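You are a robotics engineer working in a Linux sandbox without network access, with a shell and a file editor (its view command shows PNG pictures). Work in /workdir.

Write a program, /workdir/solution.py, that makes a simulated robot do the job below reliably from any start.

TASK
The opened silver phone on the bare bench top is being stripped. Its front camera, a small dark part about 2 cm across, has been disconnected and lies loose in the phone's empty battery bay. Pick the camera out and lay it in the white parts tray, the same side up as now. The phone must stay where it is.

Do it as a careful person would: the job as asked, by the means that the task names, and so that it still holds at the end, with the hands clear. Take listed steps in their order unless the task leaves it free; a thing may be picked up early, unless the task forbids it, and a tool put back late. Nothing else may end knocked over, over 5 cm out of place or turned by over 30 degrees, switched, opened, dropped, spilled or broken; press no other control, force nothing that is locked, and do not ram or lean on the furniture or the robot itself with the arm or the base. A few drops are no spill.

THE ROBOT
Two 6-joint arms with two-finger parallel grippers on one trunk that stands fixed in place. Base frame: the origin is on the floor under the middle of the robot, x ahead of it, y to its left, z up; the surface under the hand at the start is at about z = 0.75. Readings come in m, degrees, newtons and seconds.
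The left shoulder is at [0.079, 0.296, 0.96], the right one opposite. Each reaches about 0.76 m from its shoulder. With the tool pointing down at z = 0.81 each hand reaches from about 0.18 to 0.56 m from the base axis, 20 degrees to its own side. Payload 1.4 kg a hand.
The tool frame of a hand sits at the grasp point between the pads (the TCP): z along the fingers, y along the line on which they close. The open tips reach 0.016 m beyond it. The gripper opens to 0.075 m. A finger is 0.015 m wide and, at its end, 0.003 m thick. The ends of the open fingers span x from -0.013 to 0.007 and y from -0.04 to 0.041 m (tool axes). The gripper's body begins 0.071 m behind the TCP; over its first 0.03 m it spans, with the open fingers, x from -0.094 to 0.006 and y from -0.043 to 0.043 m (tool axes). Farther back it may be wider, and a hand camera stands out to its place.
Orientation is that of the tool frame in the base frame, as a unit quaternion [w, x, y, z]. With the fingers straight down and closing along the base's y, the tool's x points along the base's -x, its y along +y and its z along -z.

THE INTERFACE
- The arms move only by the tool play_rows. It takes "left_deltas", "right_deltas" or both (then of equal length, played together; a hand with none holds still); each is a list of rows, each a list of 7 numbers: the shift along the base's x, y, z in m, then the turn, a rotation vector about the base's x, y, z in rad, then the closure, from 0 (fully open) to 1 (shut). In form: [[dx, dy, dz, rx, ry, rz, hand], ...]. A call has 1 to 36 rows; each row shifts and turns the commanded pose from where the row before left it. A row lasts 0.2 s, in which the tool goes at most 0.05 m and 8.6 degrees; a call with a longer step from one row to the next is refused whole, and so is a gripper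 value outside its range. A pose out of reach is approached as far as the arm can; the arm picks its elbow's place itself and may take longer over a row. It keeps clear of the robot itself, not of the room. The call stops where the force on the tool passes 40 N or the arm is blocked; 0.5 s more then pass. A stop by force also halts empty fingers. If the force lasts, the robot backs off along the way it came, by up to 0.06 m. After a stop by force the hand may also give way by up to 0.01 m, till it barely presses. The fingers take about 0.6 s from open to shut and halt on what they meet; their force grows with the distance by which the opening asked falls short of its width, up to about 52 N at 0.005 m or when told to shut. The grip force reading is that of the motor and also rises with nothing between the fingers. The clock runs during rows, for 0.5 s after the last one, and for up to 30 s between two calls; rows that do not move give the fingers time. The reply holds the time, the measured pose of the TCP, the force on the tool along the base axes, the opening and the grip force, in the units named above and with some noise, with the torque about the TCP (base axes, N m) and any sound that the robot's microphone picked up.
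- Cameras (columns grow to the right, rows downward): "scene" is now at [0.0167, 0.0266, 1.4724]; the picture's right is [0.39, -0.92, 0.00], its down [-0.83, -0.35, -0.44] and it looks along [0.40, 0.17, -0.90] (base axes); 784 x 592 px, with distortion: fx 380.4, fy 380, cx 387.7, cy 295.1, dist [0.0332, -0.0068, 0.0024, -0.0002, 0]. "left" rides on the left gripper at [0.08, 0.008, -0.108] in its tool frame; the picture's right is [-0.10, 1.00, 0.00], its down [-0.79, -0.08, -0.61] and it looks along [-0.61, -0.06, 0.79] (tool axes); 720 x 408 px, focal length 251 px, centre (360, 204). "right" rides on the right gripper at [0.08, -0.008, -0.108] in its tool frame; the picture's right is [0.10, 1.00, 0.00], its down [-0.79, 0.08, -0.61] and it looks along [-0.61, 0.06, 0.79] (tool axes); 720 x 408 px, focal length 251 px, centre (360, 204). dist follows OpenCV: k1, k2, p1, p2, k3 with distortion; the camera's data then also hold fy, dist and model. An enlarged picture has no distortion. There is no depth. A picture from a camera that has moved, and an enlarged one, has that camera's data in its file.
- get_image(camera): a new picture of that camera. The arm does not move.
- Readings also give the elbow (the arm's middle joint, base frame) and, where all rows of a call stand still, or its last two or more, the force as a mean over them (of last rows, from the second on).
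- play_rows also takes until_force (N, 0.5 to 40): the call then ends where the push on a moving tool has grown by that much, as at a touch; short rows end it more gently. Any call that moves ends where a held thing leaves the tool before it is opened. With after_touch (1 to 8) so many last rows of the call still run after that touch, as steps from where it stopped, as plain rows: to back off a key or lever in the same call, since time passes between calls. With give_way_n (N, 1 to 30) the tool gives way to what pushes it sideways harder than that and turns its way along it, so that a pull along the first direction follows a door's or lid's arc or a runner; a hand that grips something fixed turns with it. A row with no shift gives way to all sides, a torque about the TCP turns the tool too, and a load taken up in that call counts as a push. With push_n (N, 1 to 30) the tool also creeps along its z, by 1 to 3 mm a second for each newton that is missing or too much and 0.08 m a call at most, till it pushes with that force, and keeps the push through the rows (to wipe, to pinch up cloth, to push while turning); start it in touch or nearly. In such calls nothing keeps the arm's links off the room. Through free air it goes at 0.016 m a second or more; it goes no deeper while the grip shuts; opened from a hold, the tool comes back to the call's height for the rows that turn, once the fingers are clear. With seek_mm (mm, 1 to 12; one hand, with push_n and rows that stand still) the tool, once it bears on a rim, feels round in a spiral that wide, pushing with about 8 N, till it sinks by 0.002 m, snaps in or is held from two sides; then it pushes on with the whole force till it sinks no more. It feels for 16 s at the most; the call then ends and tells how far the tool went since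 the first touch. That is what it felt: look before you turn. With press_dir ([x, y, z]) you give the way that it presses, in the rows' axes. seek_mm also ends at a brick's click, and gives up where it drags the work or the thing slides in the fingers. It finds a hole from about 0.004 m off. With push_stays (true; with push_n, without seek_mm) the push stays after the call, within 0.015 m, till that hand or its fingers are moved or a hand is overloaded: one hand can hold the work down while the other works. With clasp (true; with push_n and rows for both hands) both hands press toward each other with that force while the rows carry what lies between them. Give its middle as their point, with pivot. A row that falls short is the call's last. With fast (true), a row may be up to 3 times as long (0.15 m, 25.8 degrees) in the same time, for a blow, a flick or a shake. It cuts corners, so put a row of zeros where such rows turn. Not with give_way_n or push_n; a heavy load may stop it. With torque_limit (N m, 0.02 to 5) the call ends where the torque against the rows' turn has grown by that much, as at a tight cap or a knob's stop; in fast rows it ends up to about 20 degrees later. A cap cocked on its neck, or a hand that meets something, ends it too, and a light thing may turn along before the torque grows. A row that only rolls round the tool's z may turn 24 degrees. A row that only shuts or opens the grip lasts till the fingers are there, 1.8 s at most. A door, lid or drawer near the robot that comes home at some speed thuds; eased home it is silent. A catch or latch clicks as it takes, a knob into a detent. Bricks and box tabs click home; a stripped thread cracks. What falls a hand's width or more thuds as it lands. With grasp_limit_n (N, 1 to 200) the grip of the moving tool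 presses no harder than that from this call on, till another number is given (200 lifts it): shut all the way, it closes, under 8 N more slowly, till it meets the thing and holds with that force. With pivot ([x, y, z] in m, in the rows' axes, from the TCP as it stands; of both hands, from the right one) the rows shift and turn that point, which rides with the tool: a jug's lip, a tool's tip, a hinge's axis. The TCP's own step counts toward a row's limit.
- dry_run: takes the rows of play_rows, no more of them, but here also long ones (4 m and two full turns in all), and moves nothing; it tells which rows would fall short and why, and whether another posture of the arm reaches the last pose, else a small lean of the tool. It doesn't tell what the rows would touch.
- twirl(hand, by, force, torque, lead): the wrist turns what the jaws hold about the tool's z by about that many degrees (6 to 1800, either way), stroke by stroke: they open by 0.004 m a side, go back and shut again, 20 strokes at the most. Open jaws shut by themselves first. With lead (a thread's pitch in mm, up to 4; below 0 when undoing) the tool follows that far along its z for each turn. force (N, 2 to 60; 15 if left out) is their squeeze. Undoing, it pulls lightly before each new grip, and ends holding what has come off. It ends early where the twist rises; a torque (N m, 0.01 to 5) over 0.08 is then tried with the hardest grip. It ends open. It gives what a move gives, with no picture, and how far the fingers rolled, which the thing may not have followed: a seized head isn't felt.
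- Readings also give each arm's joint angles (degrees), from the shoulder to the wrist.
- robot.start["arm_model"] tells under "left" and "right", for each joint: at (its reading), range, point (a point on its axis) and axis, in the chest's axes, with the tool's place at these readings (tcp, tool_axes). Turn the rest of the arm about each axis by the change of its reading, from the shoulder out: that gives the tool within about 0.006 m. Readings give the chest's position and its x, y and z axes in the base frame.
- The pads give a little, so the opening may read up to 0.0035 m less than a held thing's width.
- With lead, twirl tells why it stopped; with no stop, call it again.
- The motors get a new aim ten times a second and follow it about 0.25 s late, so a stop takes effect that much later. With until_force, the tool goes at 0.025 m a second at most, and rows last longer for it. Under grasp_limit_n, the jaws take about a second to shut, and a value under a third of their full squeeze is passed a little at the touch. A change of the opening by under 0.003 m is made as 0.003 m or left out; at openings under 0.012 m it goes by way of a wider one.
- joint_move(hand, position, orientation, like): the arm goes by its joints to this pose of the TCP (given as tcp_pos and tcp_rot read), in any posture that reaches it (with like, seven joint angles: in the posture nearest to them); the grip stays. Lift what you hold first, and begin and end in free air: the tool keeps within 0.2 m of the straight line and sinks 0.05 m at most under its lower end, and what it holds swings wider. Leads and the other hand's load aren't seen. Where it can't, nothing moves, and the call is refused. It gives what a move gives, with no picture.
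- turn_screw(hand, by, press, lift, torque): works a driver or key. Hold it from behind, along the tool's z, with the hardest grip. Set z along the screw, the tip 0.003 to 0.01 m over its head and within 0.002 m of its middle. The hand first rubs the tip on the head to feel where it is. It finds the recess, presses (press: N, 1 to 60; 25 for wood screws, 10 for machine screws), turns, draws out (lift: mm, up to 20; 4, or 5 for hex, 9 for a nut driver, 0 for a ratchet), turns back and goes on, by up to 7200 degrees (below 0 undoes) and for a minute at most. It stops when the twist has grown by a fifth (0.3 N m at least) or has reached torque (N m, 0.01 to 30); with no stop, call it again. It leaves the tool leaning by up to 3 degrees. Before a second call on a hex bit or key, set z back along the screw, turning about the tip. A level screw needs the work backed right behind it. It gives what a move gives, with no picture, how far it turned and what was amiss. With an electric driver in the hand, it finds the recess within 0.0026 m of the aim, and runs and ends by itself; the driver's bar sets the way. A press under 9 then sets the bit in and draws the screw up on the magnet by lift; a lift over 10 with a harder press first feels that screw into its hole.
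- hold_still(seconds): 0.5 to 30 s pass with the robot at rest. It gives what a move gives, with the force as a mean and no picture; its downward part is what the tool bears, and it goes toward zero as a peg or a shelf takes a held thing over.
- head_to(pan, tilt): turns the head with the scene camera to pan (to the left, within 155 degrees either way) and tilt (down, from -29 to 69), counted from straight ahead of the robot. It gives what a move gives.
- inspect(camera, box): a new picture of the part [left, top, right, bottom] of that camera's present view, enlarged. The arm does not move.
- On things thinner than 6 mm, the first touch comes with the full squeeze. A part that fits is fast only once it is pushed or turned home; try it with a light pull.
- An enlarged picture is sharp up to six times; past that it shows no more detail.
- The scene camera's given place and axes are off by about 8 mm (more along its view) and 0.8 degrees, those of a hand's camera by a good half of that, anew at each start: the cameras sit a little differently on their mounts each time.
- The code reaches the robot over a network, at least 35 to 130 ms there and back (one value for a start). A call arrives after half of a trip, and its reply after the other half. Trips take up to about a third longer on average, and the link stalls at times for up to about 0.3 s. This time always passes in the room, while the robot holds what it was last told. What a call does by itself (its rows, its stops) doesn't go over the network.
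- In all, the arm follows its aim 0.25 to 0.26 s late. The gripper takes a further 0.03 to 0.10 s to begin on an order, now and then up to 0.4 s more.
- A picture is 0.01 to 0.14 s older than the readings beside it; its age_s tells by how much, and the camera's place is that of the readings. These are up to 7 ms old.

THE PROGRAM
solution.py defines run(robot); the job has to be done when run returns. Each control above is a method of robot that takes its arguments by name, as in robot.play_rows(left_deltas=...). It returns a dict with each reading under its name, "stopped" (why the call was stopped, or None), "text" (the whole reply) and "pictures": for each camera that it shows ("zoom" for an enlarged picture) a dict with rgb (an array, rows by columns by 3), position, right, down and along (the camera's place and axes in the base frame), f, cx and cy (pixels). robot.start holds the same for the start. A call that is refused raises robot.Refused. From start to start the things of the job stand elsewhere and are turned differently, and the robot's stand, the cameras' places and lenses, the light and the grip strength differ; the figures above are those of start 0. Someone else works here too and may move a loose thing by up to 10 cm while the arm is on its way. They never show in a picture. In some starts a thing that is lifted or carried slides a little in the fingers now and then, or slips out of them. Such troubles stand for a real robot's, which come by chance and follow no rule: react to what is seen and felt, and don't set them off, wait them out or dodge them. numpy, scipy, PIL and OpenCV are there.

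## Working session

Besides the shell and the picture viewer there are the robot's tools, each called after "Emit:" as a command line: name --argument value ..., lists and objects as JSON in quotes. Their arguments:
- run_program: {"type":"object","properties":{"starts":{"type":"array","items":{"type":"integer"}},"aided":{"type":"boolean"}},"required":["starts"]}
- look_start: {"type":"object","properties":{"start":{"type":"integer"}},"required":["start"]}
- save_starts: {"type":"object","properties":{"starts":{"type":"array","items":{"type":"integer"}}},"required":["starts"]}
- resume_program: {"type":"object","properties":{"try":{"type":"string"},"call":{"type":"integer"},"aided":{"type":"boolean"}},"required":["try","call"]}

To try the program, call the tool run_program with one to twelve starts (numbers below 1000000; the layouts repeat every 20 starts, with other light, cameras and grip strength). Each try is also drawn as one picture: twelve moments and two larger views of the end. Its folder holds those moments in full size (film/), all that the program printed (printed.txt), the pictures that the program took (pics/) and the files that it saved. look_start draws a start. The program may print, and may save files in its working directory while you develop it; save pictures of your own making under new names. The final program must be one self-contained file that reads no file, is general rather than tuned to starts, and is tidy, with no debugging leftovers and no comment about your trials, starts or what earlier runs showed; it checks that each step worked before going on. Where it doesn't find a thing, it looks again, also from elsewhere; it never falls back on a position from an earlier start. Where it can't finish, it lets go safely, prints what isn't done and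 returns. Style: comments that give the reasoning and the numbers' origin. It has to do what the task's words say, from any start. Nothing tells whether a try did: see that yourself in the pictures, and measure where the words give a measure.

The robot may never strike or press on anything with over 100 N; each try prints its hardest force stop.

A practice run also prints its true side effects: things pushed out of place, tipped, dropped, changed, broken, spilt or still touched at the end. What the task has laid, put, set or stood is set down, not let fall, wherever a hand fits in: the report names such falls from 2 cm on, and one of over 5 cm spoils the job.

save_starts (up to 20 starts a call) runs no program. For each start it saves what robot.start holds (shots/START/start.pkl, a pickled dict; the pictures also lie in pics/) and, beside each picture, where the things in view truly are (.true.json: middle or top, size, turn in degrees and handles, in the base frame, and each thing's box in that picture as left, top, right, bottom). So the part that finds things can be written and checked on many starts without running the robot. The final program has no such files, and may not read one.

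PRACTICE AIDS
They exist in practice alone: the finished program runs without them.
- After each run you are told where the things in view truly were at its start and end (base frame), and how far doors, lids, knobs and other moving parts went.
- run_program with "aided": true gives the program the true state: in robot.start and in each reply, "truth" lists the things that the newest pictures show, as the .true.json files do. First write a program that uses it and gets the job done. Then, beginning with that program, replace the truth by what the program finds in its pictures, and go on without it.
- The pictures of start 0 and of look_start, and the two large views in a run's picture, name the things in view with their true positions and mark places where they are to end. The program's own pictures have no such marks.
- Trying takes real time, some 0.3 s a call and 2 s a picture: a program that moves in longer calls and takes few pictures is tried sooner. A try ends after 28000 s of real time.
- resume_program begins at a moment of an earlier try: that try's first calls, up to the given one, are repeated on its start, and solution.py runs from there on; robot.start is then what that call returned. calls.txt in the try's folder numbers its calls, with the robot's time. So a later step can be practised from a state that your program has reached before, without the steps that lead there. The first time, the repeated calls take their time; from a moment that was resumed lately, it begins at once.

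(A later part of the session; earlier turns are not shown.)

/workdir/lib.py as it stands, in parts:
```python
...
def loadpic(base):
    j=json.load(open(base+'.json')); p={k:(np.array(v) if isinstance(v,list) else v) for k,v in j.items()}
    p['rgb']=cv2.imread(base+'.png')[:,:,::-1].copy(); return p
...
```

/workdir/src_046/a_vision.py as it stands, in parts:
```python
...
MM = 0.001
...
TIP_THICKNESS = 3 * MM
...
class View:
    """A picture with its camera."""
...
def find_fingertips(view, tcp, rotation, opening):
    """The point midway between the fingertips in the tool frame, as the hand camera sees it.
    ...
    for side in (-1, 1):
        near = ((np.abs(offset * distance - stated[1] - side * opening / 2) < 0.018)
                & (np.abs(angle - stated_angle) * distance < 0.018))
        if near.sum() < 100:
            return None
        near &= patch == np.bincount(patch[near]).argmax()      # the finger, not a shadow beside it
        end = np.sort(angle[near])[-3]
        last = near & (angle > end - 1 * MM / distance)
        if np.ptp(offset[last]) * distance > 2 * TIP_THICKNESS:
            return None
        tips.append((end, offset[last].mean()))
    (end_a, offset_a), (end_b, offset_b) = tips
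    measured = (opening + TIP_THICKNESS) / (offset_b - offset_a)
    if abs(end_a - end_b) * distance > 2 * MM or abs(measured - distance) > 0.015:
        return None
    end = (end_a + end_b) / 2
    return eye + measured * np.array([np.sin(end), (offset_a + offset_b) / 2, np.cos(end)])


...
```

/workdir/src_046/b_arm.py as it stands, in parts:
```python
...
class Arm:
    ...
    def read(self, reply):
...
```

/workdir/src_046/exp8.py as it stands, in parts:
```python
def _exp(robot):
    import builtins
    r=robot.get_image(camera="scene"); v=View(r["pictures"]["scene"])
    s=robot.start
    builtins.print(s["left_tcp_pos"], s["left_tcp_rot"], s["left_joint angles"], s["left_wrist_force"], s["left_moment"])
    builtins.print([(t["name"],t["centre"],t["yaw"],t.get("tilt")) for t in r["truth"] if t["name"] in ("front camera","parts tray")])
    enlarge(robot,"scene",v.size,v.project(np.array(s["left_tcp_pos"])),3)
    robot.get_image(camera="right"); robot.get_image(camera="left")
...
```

```bash
cd /workdir && cat src/c_job.py
```

```text
# ---------------------------------------------------------------- planning

Scene = namedtuple("Scene", "phone bay features tray clutter part")
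Grasp = namedtuple("Grasp", "arm grip yaw tilt release")
Release = namedtuple("Release", "spot yaw tilt")


def part_margin(part, box):
    """How far the whole part lies inside a box; negative if some of it is outside."""
    return min(margin_inside(part.xy + point, box) for point in part_points(FLEX, part.yaw, part.look.lens_up))


def ground(scene):
    """The height of what the part lies on, and the boxes whose sides are walls to the fingers."""
    xy = scene.part.xy
    if part_margin(scene.part, scene.bay) > -2 * MM:
        return BAY_FLOOR, [scene.bay]
    if margin_inside(xy, scene.phone) > 0:      # on the boards or leaning on them, so it stands out above them
        return BOARD_TOP, []
    if margin_inside(xy, scene.tray) > 0:
        return TRAY_FLOOR, [scene.tray._replace(size=np.array(TRAY_SIZE) - 2 * TRAY_WALL)]
    return 0.0, [scene.phone, scene.tray]


def cube_grip(turn, handicap):
    """A grip for the part lens up, when its flex lies too flat to be pinched.  Off the heading of
    choice a finger stands on the connector or the wing, and off the square, corners can slip out."""
    width = np.ptp(rectangle(CUBE_SIZE) @ flat_turn(turn)[:, 1])
    return Grip(turn, (0, 0), 7 * MM, width * MM, handicap + np.degrees(wrap(4 * turn) / 4) ** 2 / 10)


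def edge_grip(turn, handicap):
    """A grip for the part lens down, on the raised flex's edges.  It is the surer, the more nearly the
    points that the pads meet lie opposite each other; the tips stand 3 mm short of the nearer one."""
    along, across = (FLEX @ flat_turn(turn)).T
    met = [along[np.abs(across - edge) < 0.3].mean() for edge in (across.min(), across.max())]
    middle = flat_turn(turn) @ (min(met) - 3, (across.min() + across.max()) / 2)
    return Grip(turn, middle, EDGE_WIDTH, np.ptp(across) * MM, handicap + 5 * np.ptp(met))


def grips(lens_up):
    """The grip of choice, and others all round for where it does not fit."""
    grip, best_turn = (cube_grip, 0.0) if lens_up else (edge_grip, WING_AHEAD)
    return [grip(best_turn, 0)] + [grip(turn, 80) for turn in np.radians(np.arange(-180, 180, 15))]


def grip_place(part, grip):
    """Where the fingertips go for a grip, and their heading."""
    ahead = part_points(direction(grip.turn)[:2], part.yaw, part.look.lens_up)
    return part.xy + part_points(grip.middle, part.yaw, part.look.lens_up), heading(ahead)


def room_for_fingers(scene, grip):
    """The least distance from the half open fingers to a wall; negative if they would stand on it."""
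    xy, yaw = grip_place(scene.part, grip)
    span = grip.width + 2 * (FINGER_GAP + TIP_THICKNESS)
    corners = xy + rectangle((FINGER_WIDTH, span), (FINGER_WIDTH / 2, 0)) @ flat_turn(yaw).T
    return min((np.sign(margin_inside(scene.part.xy, box)) * margin_inside(corner, box)
                for box in ground(scene)[1] for corner in corners), default=np.inf)


def tray_release(arm, tray, tilts):
    """Where and with which of these tilts an arm lets go in the tray; None if it is out of reach.

    Tilt gives reach, and so does stopping short of the middle; 2 mm of that count as a degree.
    """
    yaw = arm.outward(tray.xy)
    for _, short, tilt in sorted((tilt + short / 2, short, tilt) for short in (0, 10, 20) for tilt in tilts):
        spot = np.append(tray.xy, BENCH_Z + TRAY_FLOOR) - short * MM * direction(yaw)
        if margin_inside(spot[:2], tray) > TRAY_MARGIN and arm.can_work(spot + arm.offset, attitude(yaw, tilt)):
            return Release(spot + arm.offset, yaw, tilt)
    return None


def bench_release(arm, other, phone, tray, tilts):
    """A bare spot between phone and tray from which the other hand can take the part on, or None."""
    for tilt in tilts:
        for xy in np.linspace(tray.xy, phone.xy, 20):
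            spot, yaw = np.append(xy, BENCH_Z), (arm.outward(xy) + other.outward(xy)) / 2
            if (max(margin_inside(xy, phone), margin_inside(xy, tray)) < -TRAY_MARGIN
                    and arm.can_work(spot + arm.offset, attitude(yaw, tilt))
                    and other.can_work(spot, attitude(yaw, GRIP_TILTS[-3]))):
                return Release(spot + arm.offset, yaw, tilt)
    return None


def turning_place(arm, scene):
    """The spot and heading with most room for turning the part over, or None.

    The spots lie close around the phone, where there is bench.  The hand can lean back only when it
    heads 30 degrees or more off its arm; heading to the left leaves the part handy for the cube grip.
    """
    options = []
    along, radius = TURNING_ROOM.T
    for local in product(np.linspace(-0.1, 0.1, 9), np.linspace(-0.16, 0.16, 17)):
        xy = scene.phone.xy + flat_turn(scene.phone.yaw) @ local
        for yaw in arm.outward(xy) + np.radians(np.arange(30, 101, 10)):
            room = scene.clutter.query(xy + np.outer(along, direction(yaw)[:2]))[0] - radius
            options.append((room.min(), Release(np.append(xy, BENCH_Z) + arm.offset, yaw, GRIP_TILTS[0])))
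    for room, place in sorted(options, key=lambda option: -option[0]):
        lane = [place.spot + ahead * direction(place.yaw) for ahead in (-RUN_UP, RUN_UP / 2)]
        if (room > 0 and all(arm.can_work(spot, attitude(place.yaw, BACK_TILT)) for spot in lane)
                and arm.can_work(place.spot, attitude(arm.outward(place.spot), STEEP_TILT))):
            return place
    return None


def clear_views(arm, scene, rotation):
    """Places for the fingertips, best first, at which their camera sees them against bare bench."""
    sight = rotation @ TIP_SIGHT
    beyond = SHADOWLESS_HEIGHT / -sight[2]      # the bench's distance past the tips, per theirs from the camera
    spread = (1 + beyond) * FULL_OPENING / 2 * rotation[:2, 1]

    def merit(xy):
        """The line of sight errs by up to 3 cm; where there is room for that, nearer is better."""
        behind = np.array([xy + spread, xy - spread])
        room = min(*scene.clutter.query(behind)[0], *np.linalg.norm(behind - scene.part.xy, axis=1))
        return min(room, 0.05) - 0.1 * np.linalg.norm(xy - scene.phone.xy)

    for xy in sorted(scene.phone.xy + list(product(np.linspace(-0.12, 0.12, 9), repeat=2)), key=merit, reverse=True):
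        place = np.append(xy, BENCH_Z) - beyond * sight
        if arm.linkage.reaches(place - rotation @ STATED_TIP, rotation):
            yield place


def plan_grasp(arm, grip, spot, yaw, release):
    """A cost and the most upright grasp that reaches the spot and suits the release, if there is one.

    An upright grip is the surest.  More tilt at the release tips the part up by the difference; it
    sinks back flat when it is set down.  A hand with no release of its own is the last choice.
    """
    for tilt in GRIP_TILTS:
        tipping = max(release.tilt - tilt, 0) if release else 0
        if tipping <= TIPPING and arm.can_work(spot, arm.skew.T @ attitude(yaw, tilt)):
            return tilt ** 2 / 8 + (tipping if release else 200), Grasp(arm, grip, yaw, tilt, release)
    return np.inf, None


def choose_grasp(arms, scene, missed):
    """The hand and grip that cost least.  missed holds the headings of grips that have just failed."""
    lens_up = scene.part.look.lens_up
    releases = [tray_release(arm, scene.tray, RELEASE_TILTS) if lens_up else turning_place(arm, scene)
                for arm in arms]
    least_cost, best = np.inf, None
    for grip in grips(lens_up):
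        xy, yaw = grip_place(scene.part, grip)
        # Walls are known to about 2 mm.  Coming 2 mm too near one outweighs the grip of choice, and
        # so do two misses at about this heading.
        handicap = (grip.handicap + 45 * max(2 - room_for_fingers(scene, grip) / MM, 0)
                    + 60 * sum(abs(wrap(yaw - miss)) < np.radians(20) for miss in missed))
        for arm, release in zip(arms, releases):
            if handicap < least_cost:
                spot = np.append(xy, BENCH_Z + ground(scene)[0]) + arm.offset
                cost, grasp = plan_grasp(arm, grip, spot, yaw, release)
                if cost + handicap < least_cost:
                    least_cost, best = cost + handicap, grasp
    if best is None:
        raise Setback("neither hand reaches the part")
    return best


def release_tilts(grasp):
    return [tilt for tilt in RELEASE_TILTS if 0 <= tilt - grasp.tilt <= TIPPING]


# ---------------------------------------------------------------- the job

class Job:
    def __init__(self, robot):
        self.robot = robot
        self.arms = [Arm(robot, "left"), Arm(robot, "right")]
        self.last_place = None      # where the part was last seen or left the fingers
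        self.origin = None          # the way to put it back where it was last picked up
        self.missed = []            # headings of the grips that failed since it was last lifted

    def other(self, arm):
        return self.arms[arm is self.arms[0]]

    def head_view(self):
        return View(self.robot.get_image(camera="scene")["pictures"]["scene"])

    def head_zoom(self, view, xy):
        return enlarge(self.robot, "scene", view.size, view.project(np.append(xy, BENCH_Z)), 6)

    def leave_part(self, arm):
        arm.let_go()
        self.last_place = (arm.tip - arm.offset)[:2]

    def clear_hands(self):
        """Put back what is still held, then go straight up and beside the trunk, out of the head's view."""
        for arm, side in zip(self.arms, (1, -1)):
            if arm.holding and self.origin and arm.tip[2] > self.origin.spot[2] + 0.01:
                origin, self.origin = self.origin, None     # if that fails too, the hand just opens
                arm.rise(origin.spot[2] + CARRY_HEIGHT - arm.tip[2])
                self.set_down(arm, origin)
            if arm.closure == 1.0:
                self.leave_part(arm)
            if arm.tip[2] < BENCH_Z + 0.025:
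                arm.rise(CARRY_HEIGHT)
            park = PARK * (1, side, 1)
            if np.linalg.norm(arm.tip - park) > 0.03:
                arm.move(park, attitude(0, 0))

    def survey(self):
        """Phone, tray and part by the head camera, if need be from other angles of the head."""
        for pan, tilt in HEAD_ANGLES:
            self.robot.head_to(pan=pan, tilt=tilt)
            view = self.head_view()
            phone, tray = find_phone(view, *WORK_AREA), find_tray(view, *WORK_AREA)
            if phone is None or tray is None:
                continue
            close_up = self.head_zoom(view, phone.xy)
            phone = find_phone(close_up, phone.xy, 0.11) or phone
            # An enlarged picture covers 0.12 m around its middle, more than a thing may be moved.
            for xy in (self.last_place, phone.xy, tray.xy):
                if xy is not None:
                    part = find_part(close_up if xy is phone.xy else self.head_zoom(view, xy), xy, 0.12)
                    if part is not None:
                        self.last_place = part.xy
                        return Scene(phone, find_bay(close_up, phone), phone_features(close_up, phone.xy, 0.08),
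                                     tray, find_clutter(view), part)
        raise Setback("the phone, the tray or the part is not in sight")

    def measure_fingertips(self, grasp, scene):
        """Find the wide open fingers in the hand camera's picture."""
        arm, outward = grasp.arm, grasp.arm.outward(scene.part.xy)
        # High up, the arm reaches only with the hand within 45 degrees of its own heading.
        rotation = attitude(outward + np.clip(wrap(grasp.yaw - outward), -np.pi / 4, np.pi / 4), GRIP_TILTS[0])
        arm.open_to(FULL_OPENING)
        for place in islice(clear_views(arm, scene, rotation), 4):
            arm.move(place, rotation)
            tip = find_fingertips(arm.look(2.5), arm.tcp, arm.rotation, arm.opening)
            if tip is not None:
                # The tips truly are about where stated, so the bench seems shifted as much as they do.
                arm.tip_in_tool, arm.offset = tip, rotation @ (tip - STATED_TIP)
                return
        raise Setback("the fingertips do not show clearly")

    def sight_part(self, grasp, scene, spot, floor_z=None, first_look=False):
        """The part by the hand camera: the grip's place in the arm's readings, and its heading.

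        It is looked for only as far around the expected spot as that can err, so that none of the
        phone's fittings is mistaken for it.  Until the floor has been felt, its height and the hand's
        skew come from the phone's picture.
        """
        arm, part = grasp.arm, scene.part
        view, radius = arm.look(2 if first_look else 3), 0.04 if first_look else 0.012
        xy = spot[:2] + part.xy - grip_place(part, grasp.grip)[0]
        if floor_z is None:
            located = locate_camera(view, scene.phone, scene.features)
            if located:
                skew, position = located
                offset = view.turned(skew, arm.tip).position - position
                if np.linalg.norm(offset) > 0.04:       # more than head camera and arm err together
                    raise Setback("the phone is not where it was")
                arm.skew, arm.offset = skew, offset
                if first_look:
                    xy, radius = part.xy + offset[:2], 0.02
            floor_z = BENCH_Z + ground(scene)[0] + arm.offset[2]
        view = view.turned(arm.skew, arm.tip)
        fit = max((fit_part(view, look, np.append(xy, floor_z), radius, part.yaw, 30) for look in LOOKS
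                   if look.lens_up == part.look.lens_up), key=lambda found: found.score)
        if fit.score < 0.85 * part.look.least_score:    # fingers and walls may hide some of it
            raise Setback("the part is not where it was")
        xy, yaw = grip_place(part._replace(xy=fit.xy, yaw=fit.yaw), grasp.grip)
        return np.append(xy, floor_z), yaw

    def approach(self, grasp, scene):
        """Bring the half open fingers over the part, looking twice on the way."""
        arm = grasp.arm
        if arm.tip_in_tool is STATED_TIP:
            self.measure_fingertips(grasp, scene)
        arm.open_to(grasp.grip.width + 2 * FINGER_GAP)
        xy, yaw = grip_place(scene.part, grasp.grip)
        spot = np.append(xy, BENCH_Z + ground(scene)[0]) + arm.offset
        for height in (HOVER_HEIGHT, LOW_HEIGHT):
            _, grasp = plan_grasp(arm, grasp.grip, spot, yaw, grasp.release)
            if grasp is None:
                raise Setback("the part is out of reach")
            arm.move(spot + height * UP, arm.skew.T @ attitude(yaw, grasp.tilt))
            spot, yaw = self.sight_part(grasp, scene, spot, first_look=height == HOVER_HEIGHT)
        return grasp, spot

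    def straddle(self, grasp, scene, spot):
        """Set the fingertips on the floor on both sides of the part; gives the floor's height."""
        arm, frame, floor_z = grasp.arm, turn(grasp.yaw * UP), None
        aim = GRIP_AIM * frame[:, 0]
        for _ in range(4):
            arm.lower(spot + aim, 0.01)
            spot, _ = self.sight_part(grasp, scene, spot, floor_z)
            if floor_z is None:
                arm.touch_down(spot + aim)
            else:
                arm.lower(spot + aim, 1 * MM)       # no second push, which can make the tips slide
            spot, _ = self.sight_part(grasp, scene, spot, floor_z or arm.tip[2])
            along, across, height = (arm.tip - spot) @ frame
            if abs(across) < GRIP_PLAY:             # so neither finger stands on top of it
                floor_z = spot[2]
                if GRIP_RANGE[0] < along < GRIP_RANGE[1] and height < 1.5 * MM:
                    return floor_z
            arm.rise(0.01)
        raise Setback("the fingers did not come down beside the part")

    def pick(self, scene):
        """Grip the part and lift it; gives the grasp as made."""
        grasp = choose_grasp(self.arms, scene, self.missed)
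        arm = grasp.arm
        self.missed.append(grasp.yaw)
        grasp, spot = self.approach(grasp, scene)
        floor_z = self.straddle(grasp, scene, spot)
        arm.offset[2] = floor_z - BENCH_Z - ground(scene)[0]
        self.origin = Release(np.append(arm.tip[:2], floor_z), grasp.yaw, grasp.tilt)
        arm.grip_and_lift(grasp.grip)
        self.missed.clear()
        return grasp

    def carry(self, grasp, scene):
        """Take the part over the tray, and follow the tray if it is moved meanwhile."""
        arm, tray, tilts = grasp.arm, scene.tray, release_tilts(grasp)
        for _ in range(3):
            release = tray_release(arm, tray, tilts) or bench_release(arm, self.other(arm), scene.phone, tray, tilts)
            if release is None:
                break
            # The second place, back where the part came from, leaves the head a free view.
            for place in (release, self.origin):
                arm.hover(place)
                seen = find_tray(self.head_view(), tray.xy, 0.2, arm.outline(), least_score=0.5)
                if seen is not None:
                    break
            else:
                break
            if np.linalg.norm(seen.xy - tray.xy) < 0.01:
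                return release
            tray = seen
        raise Setback("the tray cannot be seen or reached")

    def set_down(self, arm, release):
        arm.hover(release)
        arm.move(release.spot + LOW_HEIGHT * UP, arm.aim[1], step=SLOW)
        arm.touch_down(release.spot)
        self.leave_part(arm)

    def turn_over(self, grasp):
        """Turn a part that is held lens down, wing ahead, onto its back.

        The hand can pitch by 70 degrees before its camera or its body comes near the bench.  So it
        grips the part anew from behind and leans back, which points the wing nearly straight down.
        Dragged along the bench in a loose grip, the wing then swings on past the vertical, and the
        part sinks onto its back when it is let go.
        """
        arm, place = grasp.arm, grasp.release
        self.set_down(arm, Release(place.spot, arm.outward(place.spot), STEEP_TILT))
        start = arm.tip - RUN_UP * direction(place.yaw) + HOVER_HEIGHT * UP
        arm.grip_and_lift(grasp.grip)
        arm.move(start, attitude(place.yaw, BACK_TILT))
        arm.shut(LOOSE_GRIP)
        arm.drag_down(direction(place.yaw))
        self.leave_part(arm)

    def advance(self, scene):
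        """Pick the part up and bring it one step nearer to lying lens up in the tray."""
        grasp = self.pick(scene)
        arm = grasp.arm
        if scene.part.look.lens_up:
            self.set_down(arm, self.carry(grasp, scene))
        elif grasp.release is None:         # this hand has no room to turn it over
            relay = bench_release(arm, self.other(arm), scene.phone, scene.tray, release_tilts(grasp))
            self.set_down(arm, relay or self.origin)
        elif np.isclose(grasp.grip.turn, WING_AHEAD):
            self.turn_over(grasp)
        else:
            # Lay it so that this grip and the next, wing ahead, each take half of the turn between
            # them.  By way of the arm's own heading, the wrist turns the right way round.
            place = Release(grasp.release.spot, arm.outward(grasp.release.spot), grasp.tilt)
            arm.hover(place)
            self.set_down(arm, place._replace(yaw=place.yaw - wrap(grasp.grip.turn - WING_AHEAD) / 2))


def run(robot):
    job = Job(robot)
    for rounds_left in reversed(range(ROUNDS)):
        try:
            job.clear_hands()
            scene = job.survey()
            if scene.part.look.lens_up and part_margin(scene.part, scene.tray) > 0:
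                print("The front camera lies in the parts tray, lens up.")
                return
            if rounds_left > 1:     # the last rounds only let go, draw back and check
                job.advance(scene)
        except (Setback, robot.Refused) as setback:
            print(f"Looking again: {setback}")
    print("Not done: the front camera was not seen lying lens up in the parts tray.")
```

```bash
cd /workdir && cat src/dev.py && cat src/exp7.py && cat build.sh brief.sh && cat t17.py && cat lib.py && cat mont.py && ls runs/047_start27 runs/047_start27/pics | head -60
```

```text
# ======== DEV LOGGING (not part of the final program)
import builtins as _bi, traceback as _tb, functools as _ft, time as _time, pickle as _pk
_LOG = open("dev.txt", "w") if __name__ != "offline" else None
def _fmt(v):
    if isinstance(v, Found): return "Found(%s %.0f %.2f)" % (_fmt(v.xy), np.degrees(v.yaw), v.score)
    if isinstance(v, Box): return "Box(%s %.0f)" % (_fmt(v.xy), np.degrees(v.yaw))
    if isinstance(v, Grasp): return "Grasp(%s %.0f %.0f g%.0f)" % (v.arm.hand, np.degrees(v.yaw), v.tilt, np.degrees(v.grip.turn))
    if isinstance(v, Part): return "Part(%s %.0f %s)" % (_fmt(v.xy), np.degrees(v.yaw), LOOKS.index(v.look))
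    if isinstance(v, Release): return "Release(%s %.0f %.0f)" % (_fmt(v.spot), np.degrees(v.yaw), v.tilt)
    if isinstance(v, np.ndarray) and v.size <= 3: return str(np.round(v * 1e3, 1).tolist())
    if isinstance(v, np.ndarray) and v.shape == (3, 3): return "R" + str(np.round(np.degrees(turn_between(np.eye(3), v)), 1).tolist())
    if isinstance(v, tuple): return "(" + ", ".join(_fmt(x) for x in v) + ")"
    if isinstance(v, float): return "%.4f" % v
    if isinstance(v, np.ndarray): return "arr%s" % (v.shape,)
    return str(v)[:60]
def _say(*a):
    _bi.print(*a, file=_LOG, flush=True)
def _wrap(owner, name, after):
    f = owner[name] if isinstance(owner, dict) else getattr(owner, name)
    @_ft.wraps(f)
    def g(*a, **k):
        try:
            r = f(*a, **k)
        except Exception as e:
            _say("!!", name, repr(e)); raise
        after(name, a, k, r)
        return r
    if isinstance(owner, dict): owner[name] = g
    else: setattr(owner, name, g)
for _n in ("find_phone", "find_part", "find_tray", "find_fingertips", "locate_camera", "choose_grasp", "bench_release", "find_bay", "turning_place"):
    _wrap(globals(), _n, lambda n, a, k, r: _say("  ", n, _fmt(r)))
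_wrap(globals(), "choose_grasp", lambda n, a, k, r: _say("   choose_grasp room %.1f floor %.0f" % (room_for_fingers(a[1], r.grip) * 1e3, ground(a[1])[0] * 1e3), "cube" if a[1].part.look.lens_up else "edge"))
_wrap(globals(), "fit_part", lambda n, a, k, r: _say("  ", n, LOOKS.index(a[1]), _fmt(r)))
def _moved(n, a, k, r):
    arm = a[0]
    _say("   move", arm.hand[0], "tip", _fmt(arm.tip), "lead", _fmt(arm.tip - a[1]), "open %.1f" % (arm.opening * 1e3), "Fz", arm._r[arm.hand + "_wrist_force"][2], "Fxy %.1f" % arm.drag, "t", arm._r["time"])
_wrap(Arm, "move", _moved)
_wrap(Arm, "read", lambda n, a, k, r: setattr(a[0], "_r", a[1]))
for _n in ("shut", "open_to", "touch_down", "rise"):
    _wrap(Arm, _n, lambda n, a, k, r: _say(n, "tip", _fmt(a[0].tip), "open %.1f" % (a[0].opening * 1e3), "grip", a[0]._r[a[0].hand + "_grip_force"]))
_wrap(Job, "sight_part", lambda n, a, k, r: _say(n, "tip-spot", _fmt((a[1].arm.tip - r[0]) @ turn(a[1].yaw * UP)), "yaw %.0f" % np.degrees(r[1]), "offset", _fmt(a[1].arm.offset)))
for _n in [n for n in dir(Job) if not n.startswith("_") and n not in ("sight_part", "head_view", "head_zoom", "survey", "other")]:
    _wrap(Job, _n, lambda n, a, k, r: _say("==", n, _fmt(r)))
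class _Spy:
    def __init__(self, robot): self._robot, self.start, self.Refused, self.n = robot, robot.start, robot.Refused, 0
    def __getattr__(self, name):
        def call(**k):
            r = getattr(self._robot, name)(**k); self.n += 1
            if r.get("stopped"): _say("STOPPED", r["stopped"])
            if name in ("inspect", "get_image"):
                _say("  #%d" % self.n, name, k.get("camera"), " ".join("%s %s %.0f t%s" % (t["name"][-6:], _fmt(np.array(t["centre"])), t["yaw"], t.get("tilt")) for t in r.get("truth", []) if t["name"] in ("front camera", "parts tray") or (t["name"] == "opened phone" and t["centre"][2] < 0.77)))
            return r
        return call
_run = run
def _resumed(robot):
    if "left_tcp_pos" not in robot.start or "right_tcp_pos" not in robot.start:
        robot.start.update({k: v for k, v in robot.hold_still(seconds=0.5).items() if k not in robot.start})
def run(robot):
    _resumed(robot)
    t = _time.process_time()
    try: _run(_Spy(robot))
    except Exception as e: _say(_tb.format_exc()); _bi.print('CRASH', repr(e)[:150])
    finally: _say("cpu %.0f" % (_time.process_time() - t))

_run0=_run; _Job=Job
def _truth(robot):
    r=robot.get_image(camera="scene")
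    T={t["name"]:t for t in r.get("truth",[]) if t["name"]!="opened phone" or t["centre"][2]<0.77}
    return T
def _exp(robot):
    global Job, ROUNDS, print
    import builtins
    job=_Job(robot); Job=lambda r: job
    ROUNDS=10
    rng=np.random.default_rng(int(abs(robot.start["left_tcp_pos"][0]*1e4+robot.start["right_tcp_pos"][1]*1e6)))
    said=[]; print=lambda *a: said.append(a[0])
    home=None
    for n in range(5):
        try:
            job.clear_hands(); scene=job.survey()
            if home is None: home=scene.part.xy
            arms=job.arms; job.arms=arms[:1]
            try: grasp=job.pick(scene); arm=grasp.arm
            finally: job.arms=arms
            f=rng.choice([0,0.05,0.1,0.15,0.2,0.25,0.65,0.7,0.75])+rng.uniform(-0.03,0.03)
            line=scene.tray.xy-home; xy=home+f*line+rng.uniform(-0.012,0.012,2)
            v=np.append(line/np.linalg.norm(line),0)*rng.choice([0.004,0.016])
            yaw=(1-f)*0+f*arm.outward(xy)+rng.uniform(-0.5,0.5)
            spot=np.append(xy,BENCH_Z+0.002)+arm.offset
            tilt=grasp.tilt+rng.uniform(0,20)
            arm.move(spot+CARRY_HEIGHT*UP-2*v,attitude(yaw,tilt))
            arm.aim=(arm.aim[0]+4*v,arm.aim[1]); arm.closure=0.7
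            arm.play([[*v.tolist(),0,0,0,0.7]]*4)
            job.last_place=(arm.tip-arm.offset)[:2]
        except (Setback,robot.Refused) as e: builtins.print("(setup: %s)"%str(e)[:50])
        job.clear_hands(); T=_truth(robot); c=T.get("front camera"); p=T["opened phone"]; p0=np.array(p["centre"])
        _say("=========== DROP",n)
        desc="%s z%.0f t%s y%.0f"%(np.round((np.array(c["centre"])-p0)[:2]*1e3).astype(int).tolist(),c["centre"][2]*1e3-750,c.get("tilt"),c["yaw"]+90) if c else "unseen"
        said.clear(); k=robot.n; _run0(robot); T=_truth(robot); c=T.get("front camera",{})
        short=[s.replace("Looking again: ","").replace("the ","")[:22] if "held thing" not in s else "slip" for s in said]
        builtins.print(n,desc,"->",short[:-1],"OK" if said[-1].startswith("The front") else "FAIL","t%s"%c.get("tilt"),robot.n-k,"ph",np.round(np.linalg.norm(np.array(T["opened phone"]["centre"])-p0)*1e3))
        if not said[-1].startswith("The front"): return
_run=_exp
#!/bin/bash
cd /workdir
if [ "$1" = final ]; then cat src/a_vision.py src/b_arm.py src/c_job.py > solution.py; else cat src/a_vision.py src/b_arm.py src/c_job.py src/dev.py $1 > solution.py; fi
python3 -m py_compile solution.py
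#!/bin/bash
# brief.sh RUNDIR : the main events of a try
grep -E "^(!!|STOPPED|== (approach|turn_over|set_down|carry|advance)|shut|   find_part|   choose_grasp|   bench_release|cpu)|get_image scene|^sight_part" runs/$1/dev.txt | grep -v "^!! \(move\|rise\|advance\)" | sed -E 's/ phone \[[^]]*\] -?[0-9]+ t[0-9]+//; s/ s tray.*//; s/offset.*//; s/get_image scene//' | awk '/^sight_part/{ if ($0 ~ /, -?[01]\.[0-9]\] yaw/) print; next} {print}' | cut -c1-${2:-130}
import glob,json,numpy as np,cv2,types,sys,time
src=open('src/a_vision.py').read()
S=types.ModuleType('S'); exec(src,S.__dict__)
from lib import *
MM=1e-3
def edges(plan,step,g0):
    logs=np.log(cv2.GaussianBlur(plan.rgb.astype(np.float32),(0,0),0.3*MM/step)+15)
    gx,gy=cv2.Sobel(logs,-1,1,0,scale=MM/step/8).mean(-1),cv2.Sobel(logs,-1,0,1,scale=MM/step/8).mean(-1)
    return gx,gy
def match(view,spot,radius,yaws,step,g0=0.06,mode=0):
    border=int(0.036/step)//2
    plan=S.Plan(view,spot[:2],spot[2],radius+border*step,step)
    gx,gy=edges(plan,step,g0); g2=gx*gx+gy*gy; n=g2+g0**2
    e=g2/n; c=(gx*gx-gy*gy)/n; s=2*gx*gy/n
    slope=view.slope(spot[:2],spot[2])
    def scores_at(yaw):
        m=np.zeros((2*border+1,)*2,np.uint8)
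        S.paint(m,S.part_points(S.FLEX,yaw,False)+4*MM*slope,step,255)
        b=cv2.GaussianBlur(m.astype(np.float32)/255,(0,0),0.35*MM/step)
        tx,ty=cv2.Sobel(b,-1,1,0),cv2.Sobel(b,-1,0,1); t2=tx*tx+ty*ty
        inside=cv2.erode((m>127).astype(np.uint8),cv2.getStructuringElement(cv2.MORPH_ELLIPSE,(int(2.6*MM/step)|1,)*2)).astype(np.float32)
        sc=(cv2.filter2D(c,-1,(tx*tx-ty*ty)/t2.sum())+cv2.filter2D(s,-1,2*tx*ty/t2.sum()))-cv2.filter2D(e,-1,inside/inside.sum())
        return np.pad((sc*plan.seen)[border:-border,border:-border],border)
    return S.best_fit(plan,scores_at,yaws)
def fit(view,spot,radius,yaw=0,swing=180,**k):
    f=match(view,spot,radius,yaw+np.radians(np.arange(-swing,swing,10)),0.5*MM,**k)
    return match(view,np.append(f.xy,spot[2]),3*MM,f.yaw+np.radians(np.arange(-10,11,2)),0.15*MM,**k)
def heads(run):
    return [f[:-5] for f in sorted(glob.glob(f'runs/{run}/pics/*zoom.json')) if json.load(open(f))['position'][2]>1.2]
def centre(v):
    r=v.axes[2]+(v.size/2-v.middle)/v.focal@v.axes[:2]; return v.position+r*(0.751-v.position[2])/r[2]
if __name__=="__main__":
  for g0 in (0.03,0.06,0.1):
    out=[]
    for run,idx in (('041_start30',-3),('041_start30',-2),('020_start42',1),('020_start41',1),('020_start41',2)):
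        v=S.View(loadpic(heads(run)[idx])); f=fit(v,centre(v),0.1,g0=g0); out.append("%s %.0f %.2f"%(np.round(f.xy*1e3),np.degrees(f.yaw),f.score))
    neg=[]
    for run in sorted(glob.glob('runs/03[78]*'))[::2]:
        v=S.View(loadpic(heads(run[5:])[1])); neg.append(round(fit(v,centre(v),0.1,g0=g0).score,2))
    print(g0,out,neg)
import numpy as np, cv2, pickle, json
from scipy.spatial.transform import Rotation as Rot
def loadpic(base):
    j=json.load(open(base+'.json')); p={k:(np.array(v) if isinstance(v,list) else v) for k,v in j.items()}
    p['rgb']=cv2.imread(base+'.png')[:,:,::-1].copy(); return p
def project(p,X):
    d=np.asarray(X)-p['position']; z=d@p['along']; x=d@p['right']/z; y=d@p['down']/z
    if p.get('dist') is not None:
        k1,k2,p1,p2,k3=p['dist']; r2=x*x+y*y; s=1+k1*r2+k2*r2*r2+k3*r2**3
        x,y=x*s+2*p1*x*y+p2*(r2+2*x*x), y*s+p1*(r2+2*y*y)+2*p2*x*y
    return np.stack([p['cx']+p['f']*x,p['cy']+p.get('fy',p['f'])*y],-1)
def rect(p,c,z,hx,hy,res):
    xs=c[0]+hx-np.arange(int(2*hx/res))*res; ys=c[1]+hy-np.arange(int(2*hy/res))*res
    X=np.stack(np.broadcast_arrays(xs[:,None],ys[None,:],z),-1)
    uv=project(p,X).astype(np.float32)-0.5
    return cv2.remap(p['rgb'],uv[...,0],uv[...,1],cv2.INTER_CUBIC)
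def save(f,im): cv2.imwrite(f,im[:,:,::-1] if im.ndim==3 else im)
import sys
from PIL import Image, ImageDraw
out=sys.argv[1]; cols=int(sys.argv[2]); fs=sys.argv[3:]
ims=[Image.open(f).convert('RGB') for f in fs]
w=max(i.width for i in ims); h=max(i.height for i in ims)
rows=(len(ims)+cols-1)//cols
W=Image.new('RGB',(w*cols,h*rows))
d=ImageDraw.Draw(W)
for k,i in enumerate(ims):
    W.paste(i,((k%cols)*w,(k//cols)*h)); d.text(((k%cols)*w+3,(k//cols)*h+3),fs[k][-40:],fill=(255,255,0))
W.save(out)
runs/047_start27:
calls.txt
dev.txt
film
film.png
pics
printed.txt
solution.py

runs/047_start27/pics:
000_left.json
000_left.png
000_right.json
000_right.png
000_scene.json
000_scene.png
005_scene.json
005_scene.png
006_zoom.json
006_zoom.png
010_zoom.json
010_zoom.png
012_zoom.json
012_zoom.png
014_zoom.json
014_zoom.png
017_zoom.json
017_zoom.png
019_scene.json
019_scene.png
021_scene.json
021_scene.png
022_zoom.json
022_zoom.png
023_zoom.json
023_zoom.png
027_zoom.json
027_zoom.png
029_zoom.json
029_zoom.png
031_zoom.json
031_zoom.png
034_zoom.json
034_zoom.png
037_scene.json
037_scene.png
038_zoom.json
038_zoom.png
039_zoom.json
039_zoom.png
043_zoom.json
043_zoom.png
046_zoom.json
046_zoom.png
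048_zoom.json
048_zoom.png
050_zoom.json
050_zoom.png
054_scene.json
054_scene.png
```

```bash
cd /workdir && python3 mont.py pics/m.png 2 runs/047_start27/pics/010_zoom.png runs/047_start27/pics/012_zoom.png runs/047_start27/pics/014_zoom.png runs/047_start27/pics/017_zoom.png && head -40 runs/047_start27/dev.txt | cut -c1-170
```

```text
   move l tip [261.8, 309.6, 931.3] lead [1.8, -0.4, 1.3] open 75.0 Fz 1.9 Fxy 2.1 t 2.4
   move r tip [263.9, -309.1, 929.0] lead [3.9, 0.9, -1.0] open 75.0 Fz 0.8 Fxy 3.8 t 5.3
== clear_hands None
  #4 get_image scene camera [476.0, 149.0, 753.0] -90 t0  phone [480.0, 140.0, 753.0] -90 t0 s tray [450.0, -88.0, 757.0] 84 t0
   find_phone Box([476.0, 130.0] -3)
   find_tray Box([448.0, -94.0] -6)
  #5 inspect scene camera [476.0, 149.0, 753.0] -90 t0  phone [480.0, 140.0, 753.0] -90 t0 s tray [450.0, -88.0, 757.0] 84 t0
   find_phone Box([476.0, 132.0] 0)
   fit_part 0 Found([472.5, 143.7] 0 0.85)
   fit_part 1 Found([472.5, 143.7] 0 0.83)
   fit_part 2 Found([468.4, 108.4] -2 0.26)
   find_part Part([472.5, 143.7] 0 0)
   find_bay Box([471.5, 141.5] 0)
   choose_grasp Grasp(left 0 6 g0)
   choose_grasp room 5.7 floor 1 cube
open_to tip [261.1, 308.9, 931.1] open 75.0 grip 0.0
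   move l tip [363.1, 131.7, 901.6] lead [-1.9, -0.3, 1.6] open 75.0 Fz -2.3 Fxy 6.8 t 14.7
  #8 inspect left camera [476.0, 149.0, 753.0] -90 t0  phone [480.0, 140.0, 753.0] -90 t0 s tray [450.0, -88.0, 757.0] 84 t0
   find_fingertips None
   move l tip [336.8, 130.6, 897.6] lead [1.7, -1.4, -2.4] open 75.0 Fz 1.3 Fxy 6.5 t 15.7
  #10 inspect left camera [476.0, 149.0, 753.0] -90 t0  phone [480.0, 140.0, 753.0] -90 t0 s tray [450.0, -88.0, 757.0] 84 t0
   find_fingertips None
   move l tip [304.8, 131.0, 898.0] lead [-0.3, -1.0, -2.0] open 75.0 Fz 0.7 Fxy 5.1 t 16.8
  #12 inspect left camera [476.0, 149.0, 753.0] -90 t0  phone [480.0, 140.0, 753.0] -90 t0 s tray [450.0, -88.0, 757.0] 84 t0
   find_fingertips None
   move l tip [393.8, 131.4, 900.6] lead [-1.3, -0.6, 0.6] open 75.0 Fz -1.9 Fxy 5.4 t 18.4
  #14 inspect left camera [476.0, 149.0, 753.0] -90 t0  phone [480.0, 140.0, 753.0] -90 t0 s tray [450.0, -88.0, 757.0] 84 t0
   find_fingertips None
!! measure_fingertips Setback('the fingertips do not show clearly')
!! approach Setback('the fingertips do not show clearly')
!! pick Setback('the fingertips do not show clearly')
   move l tip [263.3, 309.2, 929.5] lead [3.3, -0.8, -0.5] open 75.0 Fz 1.3 Fxy 4.5 t 21.5
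== clear_hands None
  #16 get_image scene camera [476.0, 149.0, 753.0] -90 t0  phone [480.0, 140.0, 753.0] -90 t0 s tray [450.0, -88.0, 757.0] 84 t0
=========== DROP 0
== clear_hands None
  #18 get_image scene camera [476.0, 149.0, 753.0] -90 t0  phone [480.0, 140.0, 753.0] -90 t0 s tray [450.0, -88.0, 757.0] 84 t0
   find_phone Box([476.0, 132.0] 0)
   find_tray Box([448.0, -94.0] -6)
  #19 inspect scene camera [476.0, 149.0, 753.0] -90 t0  phone [480.0, 140.0, 753.0] -90 t0 s tray [450.0, -88.0, 757.0] 84 t0
```

View /workdir/pics/m.png

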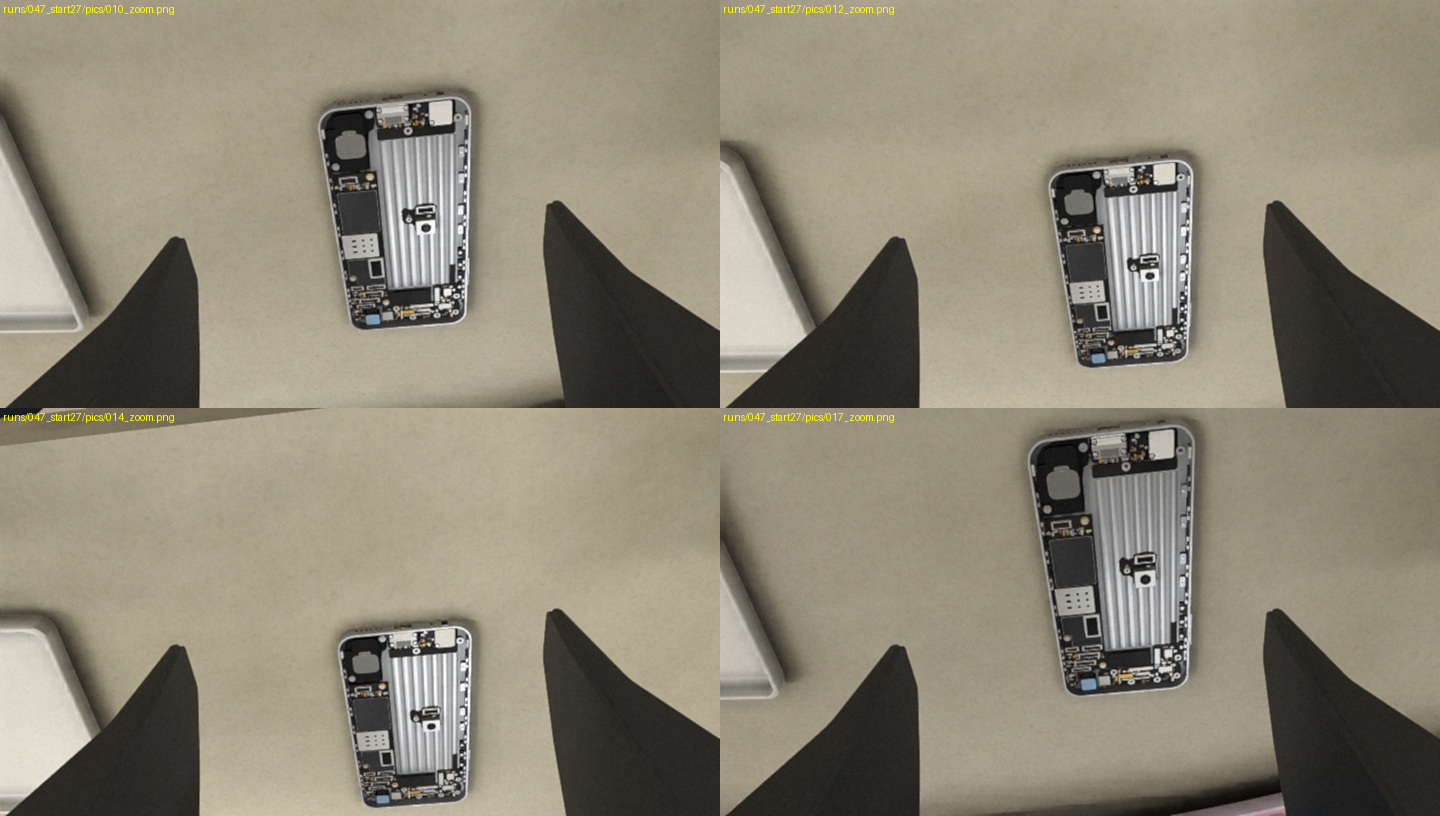

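```bash
cd /workdir && cat t14.py | head -40; head -14 runs/047_start27/calls.txt | cut -c1-200; cat runs/047_start27/pics/010_zoom.json
```

```text
import pickle,json,numpy as np,glob,time,itertools
src=open('src/a_vision.py').read()+open('src/b_arm.py').read()+open('src/c_job.py').read()
import types; S=types.ModuleType('S'); exec(src,S.__dict__)
from lib import loadpic
seen=set()
for d in sorted(glob.glob('runs/01[3-9]_start*')+glob.glob('runs/02*_start*')):
    k=int(d.split('start')[1])%20
    if k in seen: continue
    sc=sorted(glob.glob(f'{d}/pics/*scene.png'))
    if len(sc)<2: continue
    v=S.View(loadpic(sc[1][:-4]))
    st=pickle.load(open(f'/workdir/shots/{k}/start.pkl','rb'))
    ph,tr=S.find_phone(v,*S.WORK_AREA),S.find_tray(v,*S.WORK_AREA)
    if ph is None or tr is None: continue
    seen.add(k)
    scene=S.Scene(ph,None,None,tr,S.find_clutter(v),S.Part(ph.xy+[0,0.01],0,None))
    out=[];t=time.time()
    for h in ('left','right'):
        arm=S.Arm(type('R',(),{'start':st}),h)
        for dy in (0,):
            o=arm.outward(ph.xy); rot=S.attitude(o+np.clip(S.wrap(0-o),-np.pi/4,np.pi/4),6)
            sight=rot@S.TIP_SIGHT; b=0.15/-sight[2]; sp=(1+b)*0.0375*rot[:2,1]
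            for p in itertools.islice(S.clear_views(arm,scene,rot),2):
                xy=(p+b*sight)[:2]
                out.append((h[0],np.round((xy-ph.xy)*1e3).astype(int).tolist(),round(1e3*scene.clutter.query([xy+sp,xy-sp])[0].min())))
    print(k,ph.xy.round(2),out,round(time.time()-t,1))
1 2.4 s play_rows
2 5.3 s play_rows
3 6.6 s head_to
4 6.7 s get_image
5 7.2 s inspect
6 11.9 s play_rows
7 14.7 s play_rows
8 14.7 s inspect
9 15.7 s play_rows
10 15.8 s inspect
11 16.8 s play_rows
12 16.8 s inspect
13 18.4 s play_rows
14 18.5 s inspect
{"position": [0.2772, 0.1417, 1.0184], "right": [0.1036, 0.9946, 0.0055], "down": [0.7218, -0.0789, 0.6875], "along": [0.6842, -0.0672, -0.7262], "f": 625.1, "cx": 360.0, "cy": 325.9, "age_s": 0.046}
```

```bash
cd /workdir && ls shots | tr '\n' ' '; cat > t19.py <<'E'
import glob,json,numpy as np,cv2,types,sys,pickle
from lib import *
src=open('src/a_vision.py').read()
src=src.replace("""        if np.ptp(offset[last]) * distance > 2 * TIP_THICKNESS:""","""        INFO.append(np.ptp(offset[last]) * distance*1e3)
        if np.ptp(offset[last]) * distance > 2 * TIP_THICKNESS:""").replace("    if abs(end_a - end_b) * distance > 2 * MM","    INFO.extend([(end_a-end_b)*distance*1e3,(measured-distance)*1e3])\n    if abs(end_a - end_b) * distance > 2 * MM")
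S=types.ModuleType('S'); S.INFO=[]; exec(src,S.__dict__)
def mount(hand):
    s=1 if hand=='left' else -1
    A=np.array([[-0.10*s,1,0],[-0.79,-0.08*s,-0.61],[-0.61,-0.06*s,0.79]]); A=Rot.from_matrix(A).as_matrix()
    return np.array([0.08,0.008*s,-0.108]),A
for k in sorted(glob.glob('shots/*/start.pkl'))[:0]:
    st=pickle.load(open(k,'rb'))
    w,x,y,z=st['left_tcp_rot']; R=Rot.from_quat([x,y,z,w]).as_matrix(); p=st['pictures']['left']
    print(k,np.round((np.array(p['position'])-st['left_tcp_pos'])@R*1e3,1),np.round(np.array(p['along'])@R,3),np.round(np.array(p['right'])@R,3),p['f'])
def tips_pics(run):
    out=[]
    for f in sorted(glob.glob(f'{run}/pics/*zoom.json')):
        j=json.load(open(f))
        if j['position'][2]<1.2 and 590<j['f']<665: out.append(f[:-5])
    return out
if __name__=="__main__":
  for run in sorted(glob.glob('runs/*_start*')):
    if int(run[5:8])<13: continue
    fs=tips_pics(run)
    if not fs: continue
    res=[]
    for f in fs[:2]:
        v=S.View(loadpic(f)); best=None
        hand='left' if 'inspect left' in open(run+'/dev.txt').read().split('find_fingertips')[0][-400:] else 'right'
        e,A=mount(hand); R=v.axes.T@A; tcp=v.position-R@e
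        S.INFO.clear(); t=S.find_fingertips(v,tcp,R,0.075)
        res.append((hand[0],None if t is None else np.round(t*1e3,1).tolist(),np.round(S.INFO,1).tolist()))
        if t is not None: break
    print(run[5:],*res)
E
python3 t19.py | awk '{k=$1; sub(/.*start/,"",k); if (!(k in s)) {s[k]=1; print}}' | cut -c1-150
```

```text
0 1 10 11 12 13 14 15 16 17 18 19 2 3 4 5 6 7 8 9 013_start23 ('l', [9.0, -3.6, 17.5], [3.6, 2.9, 0.2, 0.3])
013_start26 ('r', [4.1, 1.5, 18.1], [3.1, 3.3, -0.4, 3.3])
013_start28 ('l', [6.0, 5.3, 13.4], [3.3, 3.3, 0.2, -1.7])
013_start34 ('l', [7.4, 1.3, 13.5], [3.6, 3.1, -0.2, -2.3])
014_start46 ('l', [8.0, 1.3, 20.3], [3.3, 2.9, 0.2, 3.2])
016_start40 ('l', [0.4, 2.3, 17.4], [3.1, 3.1, 0.5, 4.6])
016_start43 ('l', [3.9, 1.2, 12.7], [3.1, 3.1, -0.4, -1.2])
017_start37 ('r', [7.4, -7.0, 22.6], [3.1, 3.6, -0.1, 5.6])
017_start60 ('l', [4.5, -2.3, 21.7], [3.3, 2.9, -0.1, 6.2])
017_start63 ('l', [18.6, 1.1, 6.3], [3.8, 3.3, -0.5, -14.1])
018_start39 ('l', [5.9, 5.0, 11.9], [3.6, 3.1, 0.2, -2.9])
018_start66 ('l', [-1.3, 1.1, 20.1], [3.1, 2.9, 0.1, 7.9])
020_start41 ('l', [9.1, 1.1, 8.9], [3.4, 3.1, -0.2, -7.2])
020_start42 ('l', None, [3.4, 3.3, 17.0, -15.0]) ('l', [9.0, 3.7, 15.1], [3.5, 3.3, 0.5, -1.8])
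020_start44 ('l', [14.2, 4.7, 4.7], [3.8, 3.5, 0.7, -13.4])
036_start30 ('r', [-0.5, -1.3, 16.6], [2.9, 3.4, -0.3, 4.5])
036_start31 ('l', None, [3.5, 3.1, 9.6, -17.6]) ('l', None, [23.5])
036_start32 ('l', [5.1, 6.4, 17.7], [3.3, 3.1, -0.2, 2.4])
036_start33 ('l', [11.6, 2.9, 11.8], [3.3, 3.1, -0.3, -6.0])
037_start100 ('l', [15.2, 3.3, 11.0], [3.8, 3.5, -0.1, -8.4])
037_start101 ('l', [12.0, 1.8, 8.1], [3.6, 3.3, -0.0, -9.3])
037_start102 ('l', [10.4, -3.0, 10.5], [3.8, 3.1, 0.9, -6.5])
037_start103 ('l', [7.5, -5.7, 20.0], [3.4, 3.1, 1.0, 3.3])
037_start104 ('l', [11.3, -0.2, 8.2], [3.8, 3.6, 0.6, -8.9])
037_start105 ('l', [8.6, 1.6, 14.2], [3.1, 3.1, -0.4, -2.3])
037_start106 ('l', [1.3, 0.2, 19.5], [3.1, 3.1, 0.4, 6.0])
037_start107 ('l', [4.7, 4.5, 18.1], [3.3, 3.1, 0.2, 3.0])
037_start108 ('l', [0.5, -1.7, 16.2], [3.4, 3.1, 0.5, 3.6])
037_start109 ('l', [7.0, 2.0, 19.1], [3.3, 3.1, 0.5, 2.6])
038_start110 ('r', [7.4, -5.8, 8.9], [3.6, 3.6, -0.5, -6.2])
038_start111 ('l', [3.7, -1.3, 18.8], [3.3, 2.9, -0.5, 4.1])
038_start112 ('l', [4.7, 0.7, 20.4], [3.3, 3.1, -0.0, 4.9])
038_start113 ('l', [11.1, 1.2, 11.0], [3.6, 3.3, -0.2, -6.4])
038_start114 ('l', [7.4, -3.4, 15.2], [3.4, 3.1, 0.7, -0.9])
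038_start115 ('l', [0.4, 3.4, 18.1], [3.1, 3.1, -0.4, 5.2])
038_start116 ('l', [5.5, 0.8, 10.9], [3.4, 3.4, -0.1, -3.6])
038_start117 ('r', [10.7, 0.5, 14.4], [3.1, 3.3, 0.0, -3.2])
038_start118 ('l', [10.0, 1.1, 10.0], [3.6, 3.3, 0.0, -6.7])
038_start119 ('l', [1.7, 1.5, 13.1], [3.1, 2.9, 0.1, 0.3])
041_start25 ('l', [8.9, -0.6, 16.0], [3.3, 3.1, 0.0, -1.0])
044_start38 ('l', [12.0, 2.8, 16.6], [3.6, 3.3, 0.5, -2.0])
047_start21 ('l', [10.0, -0.8, 12.5], [3.6, 3.1, -0.1, -4.5])
047_start22 ('l', [4.4, 3.0, 14.4], [3.3, 3.1, -0.2, -0.0])
047_start27 ('l', [19.3, 2.4, 6.4], [3.8, 3.5, -0.4, -14.4])
047_start35 ('l', [7.8, 2.4, 9.4], [3.6, 3.3, 0.4, -6.0])
```

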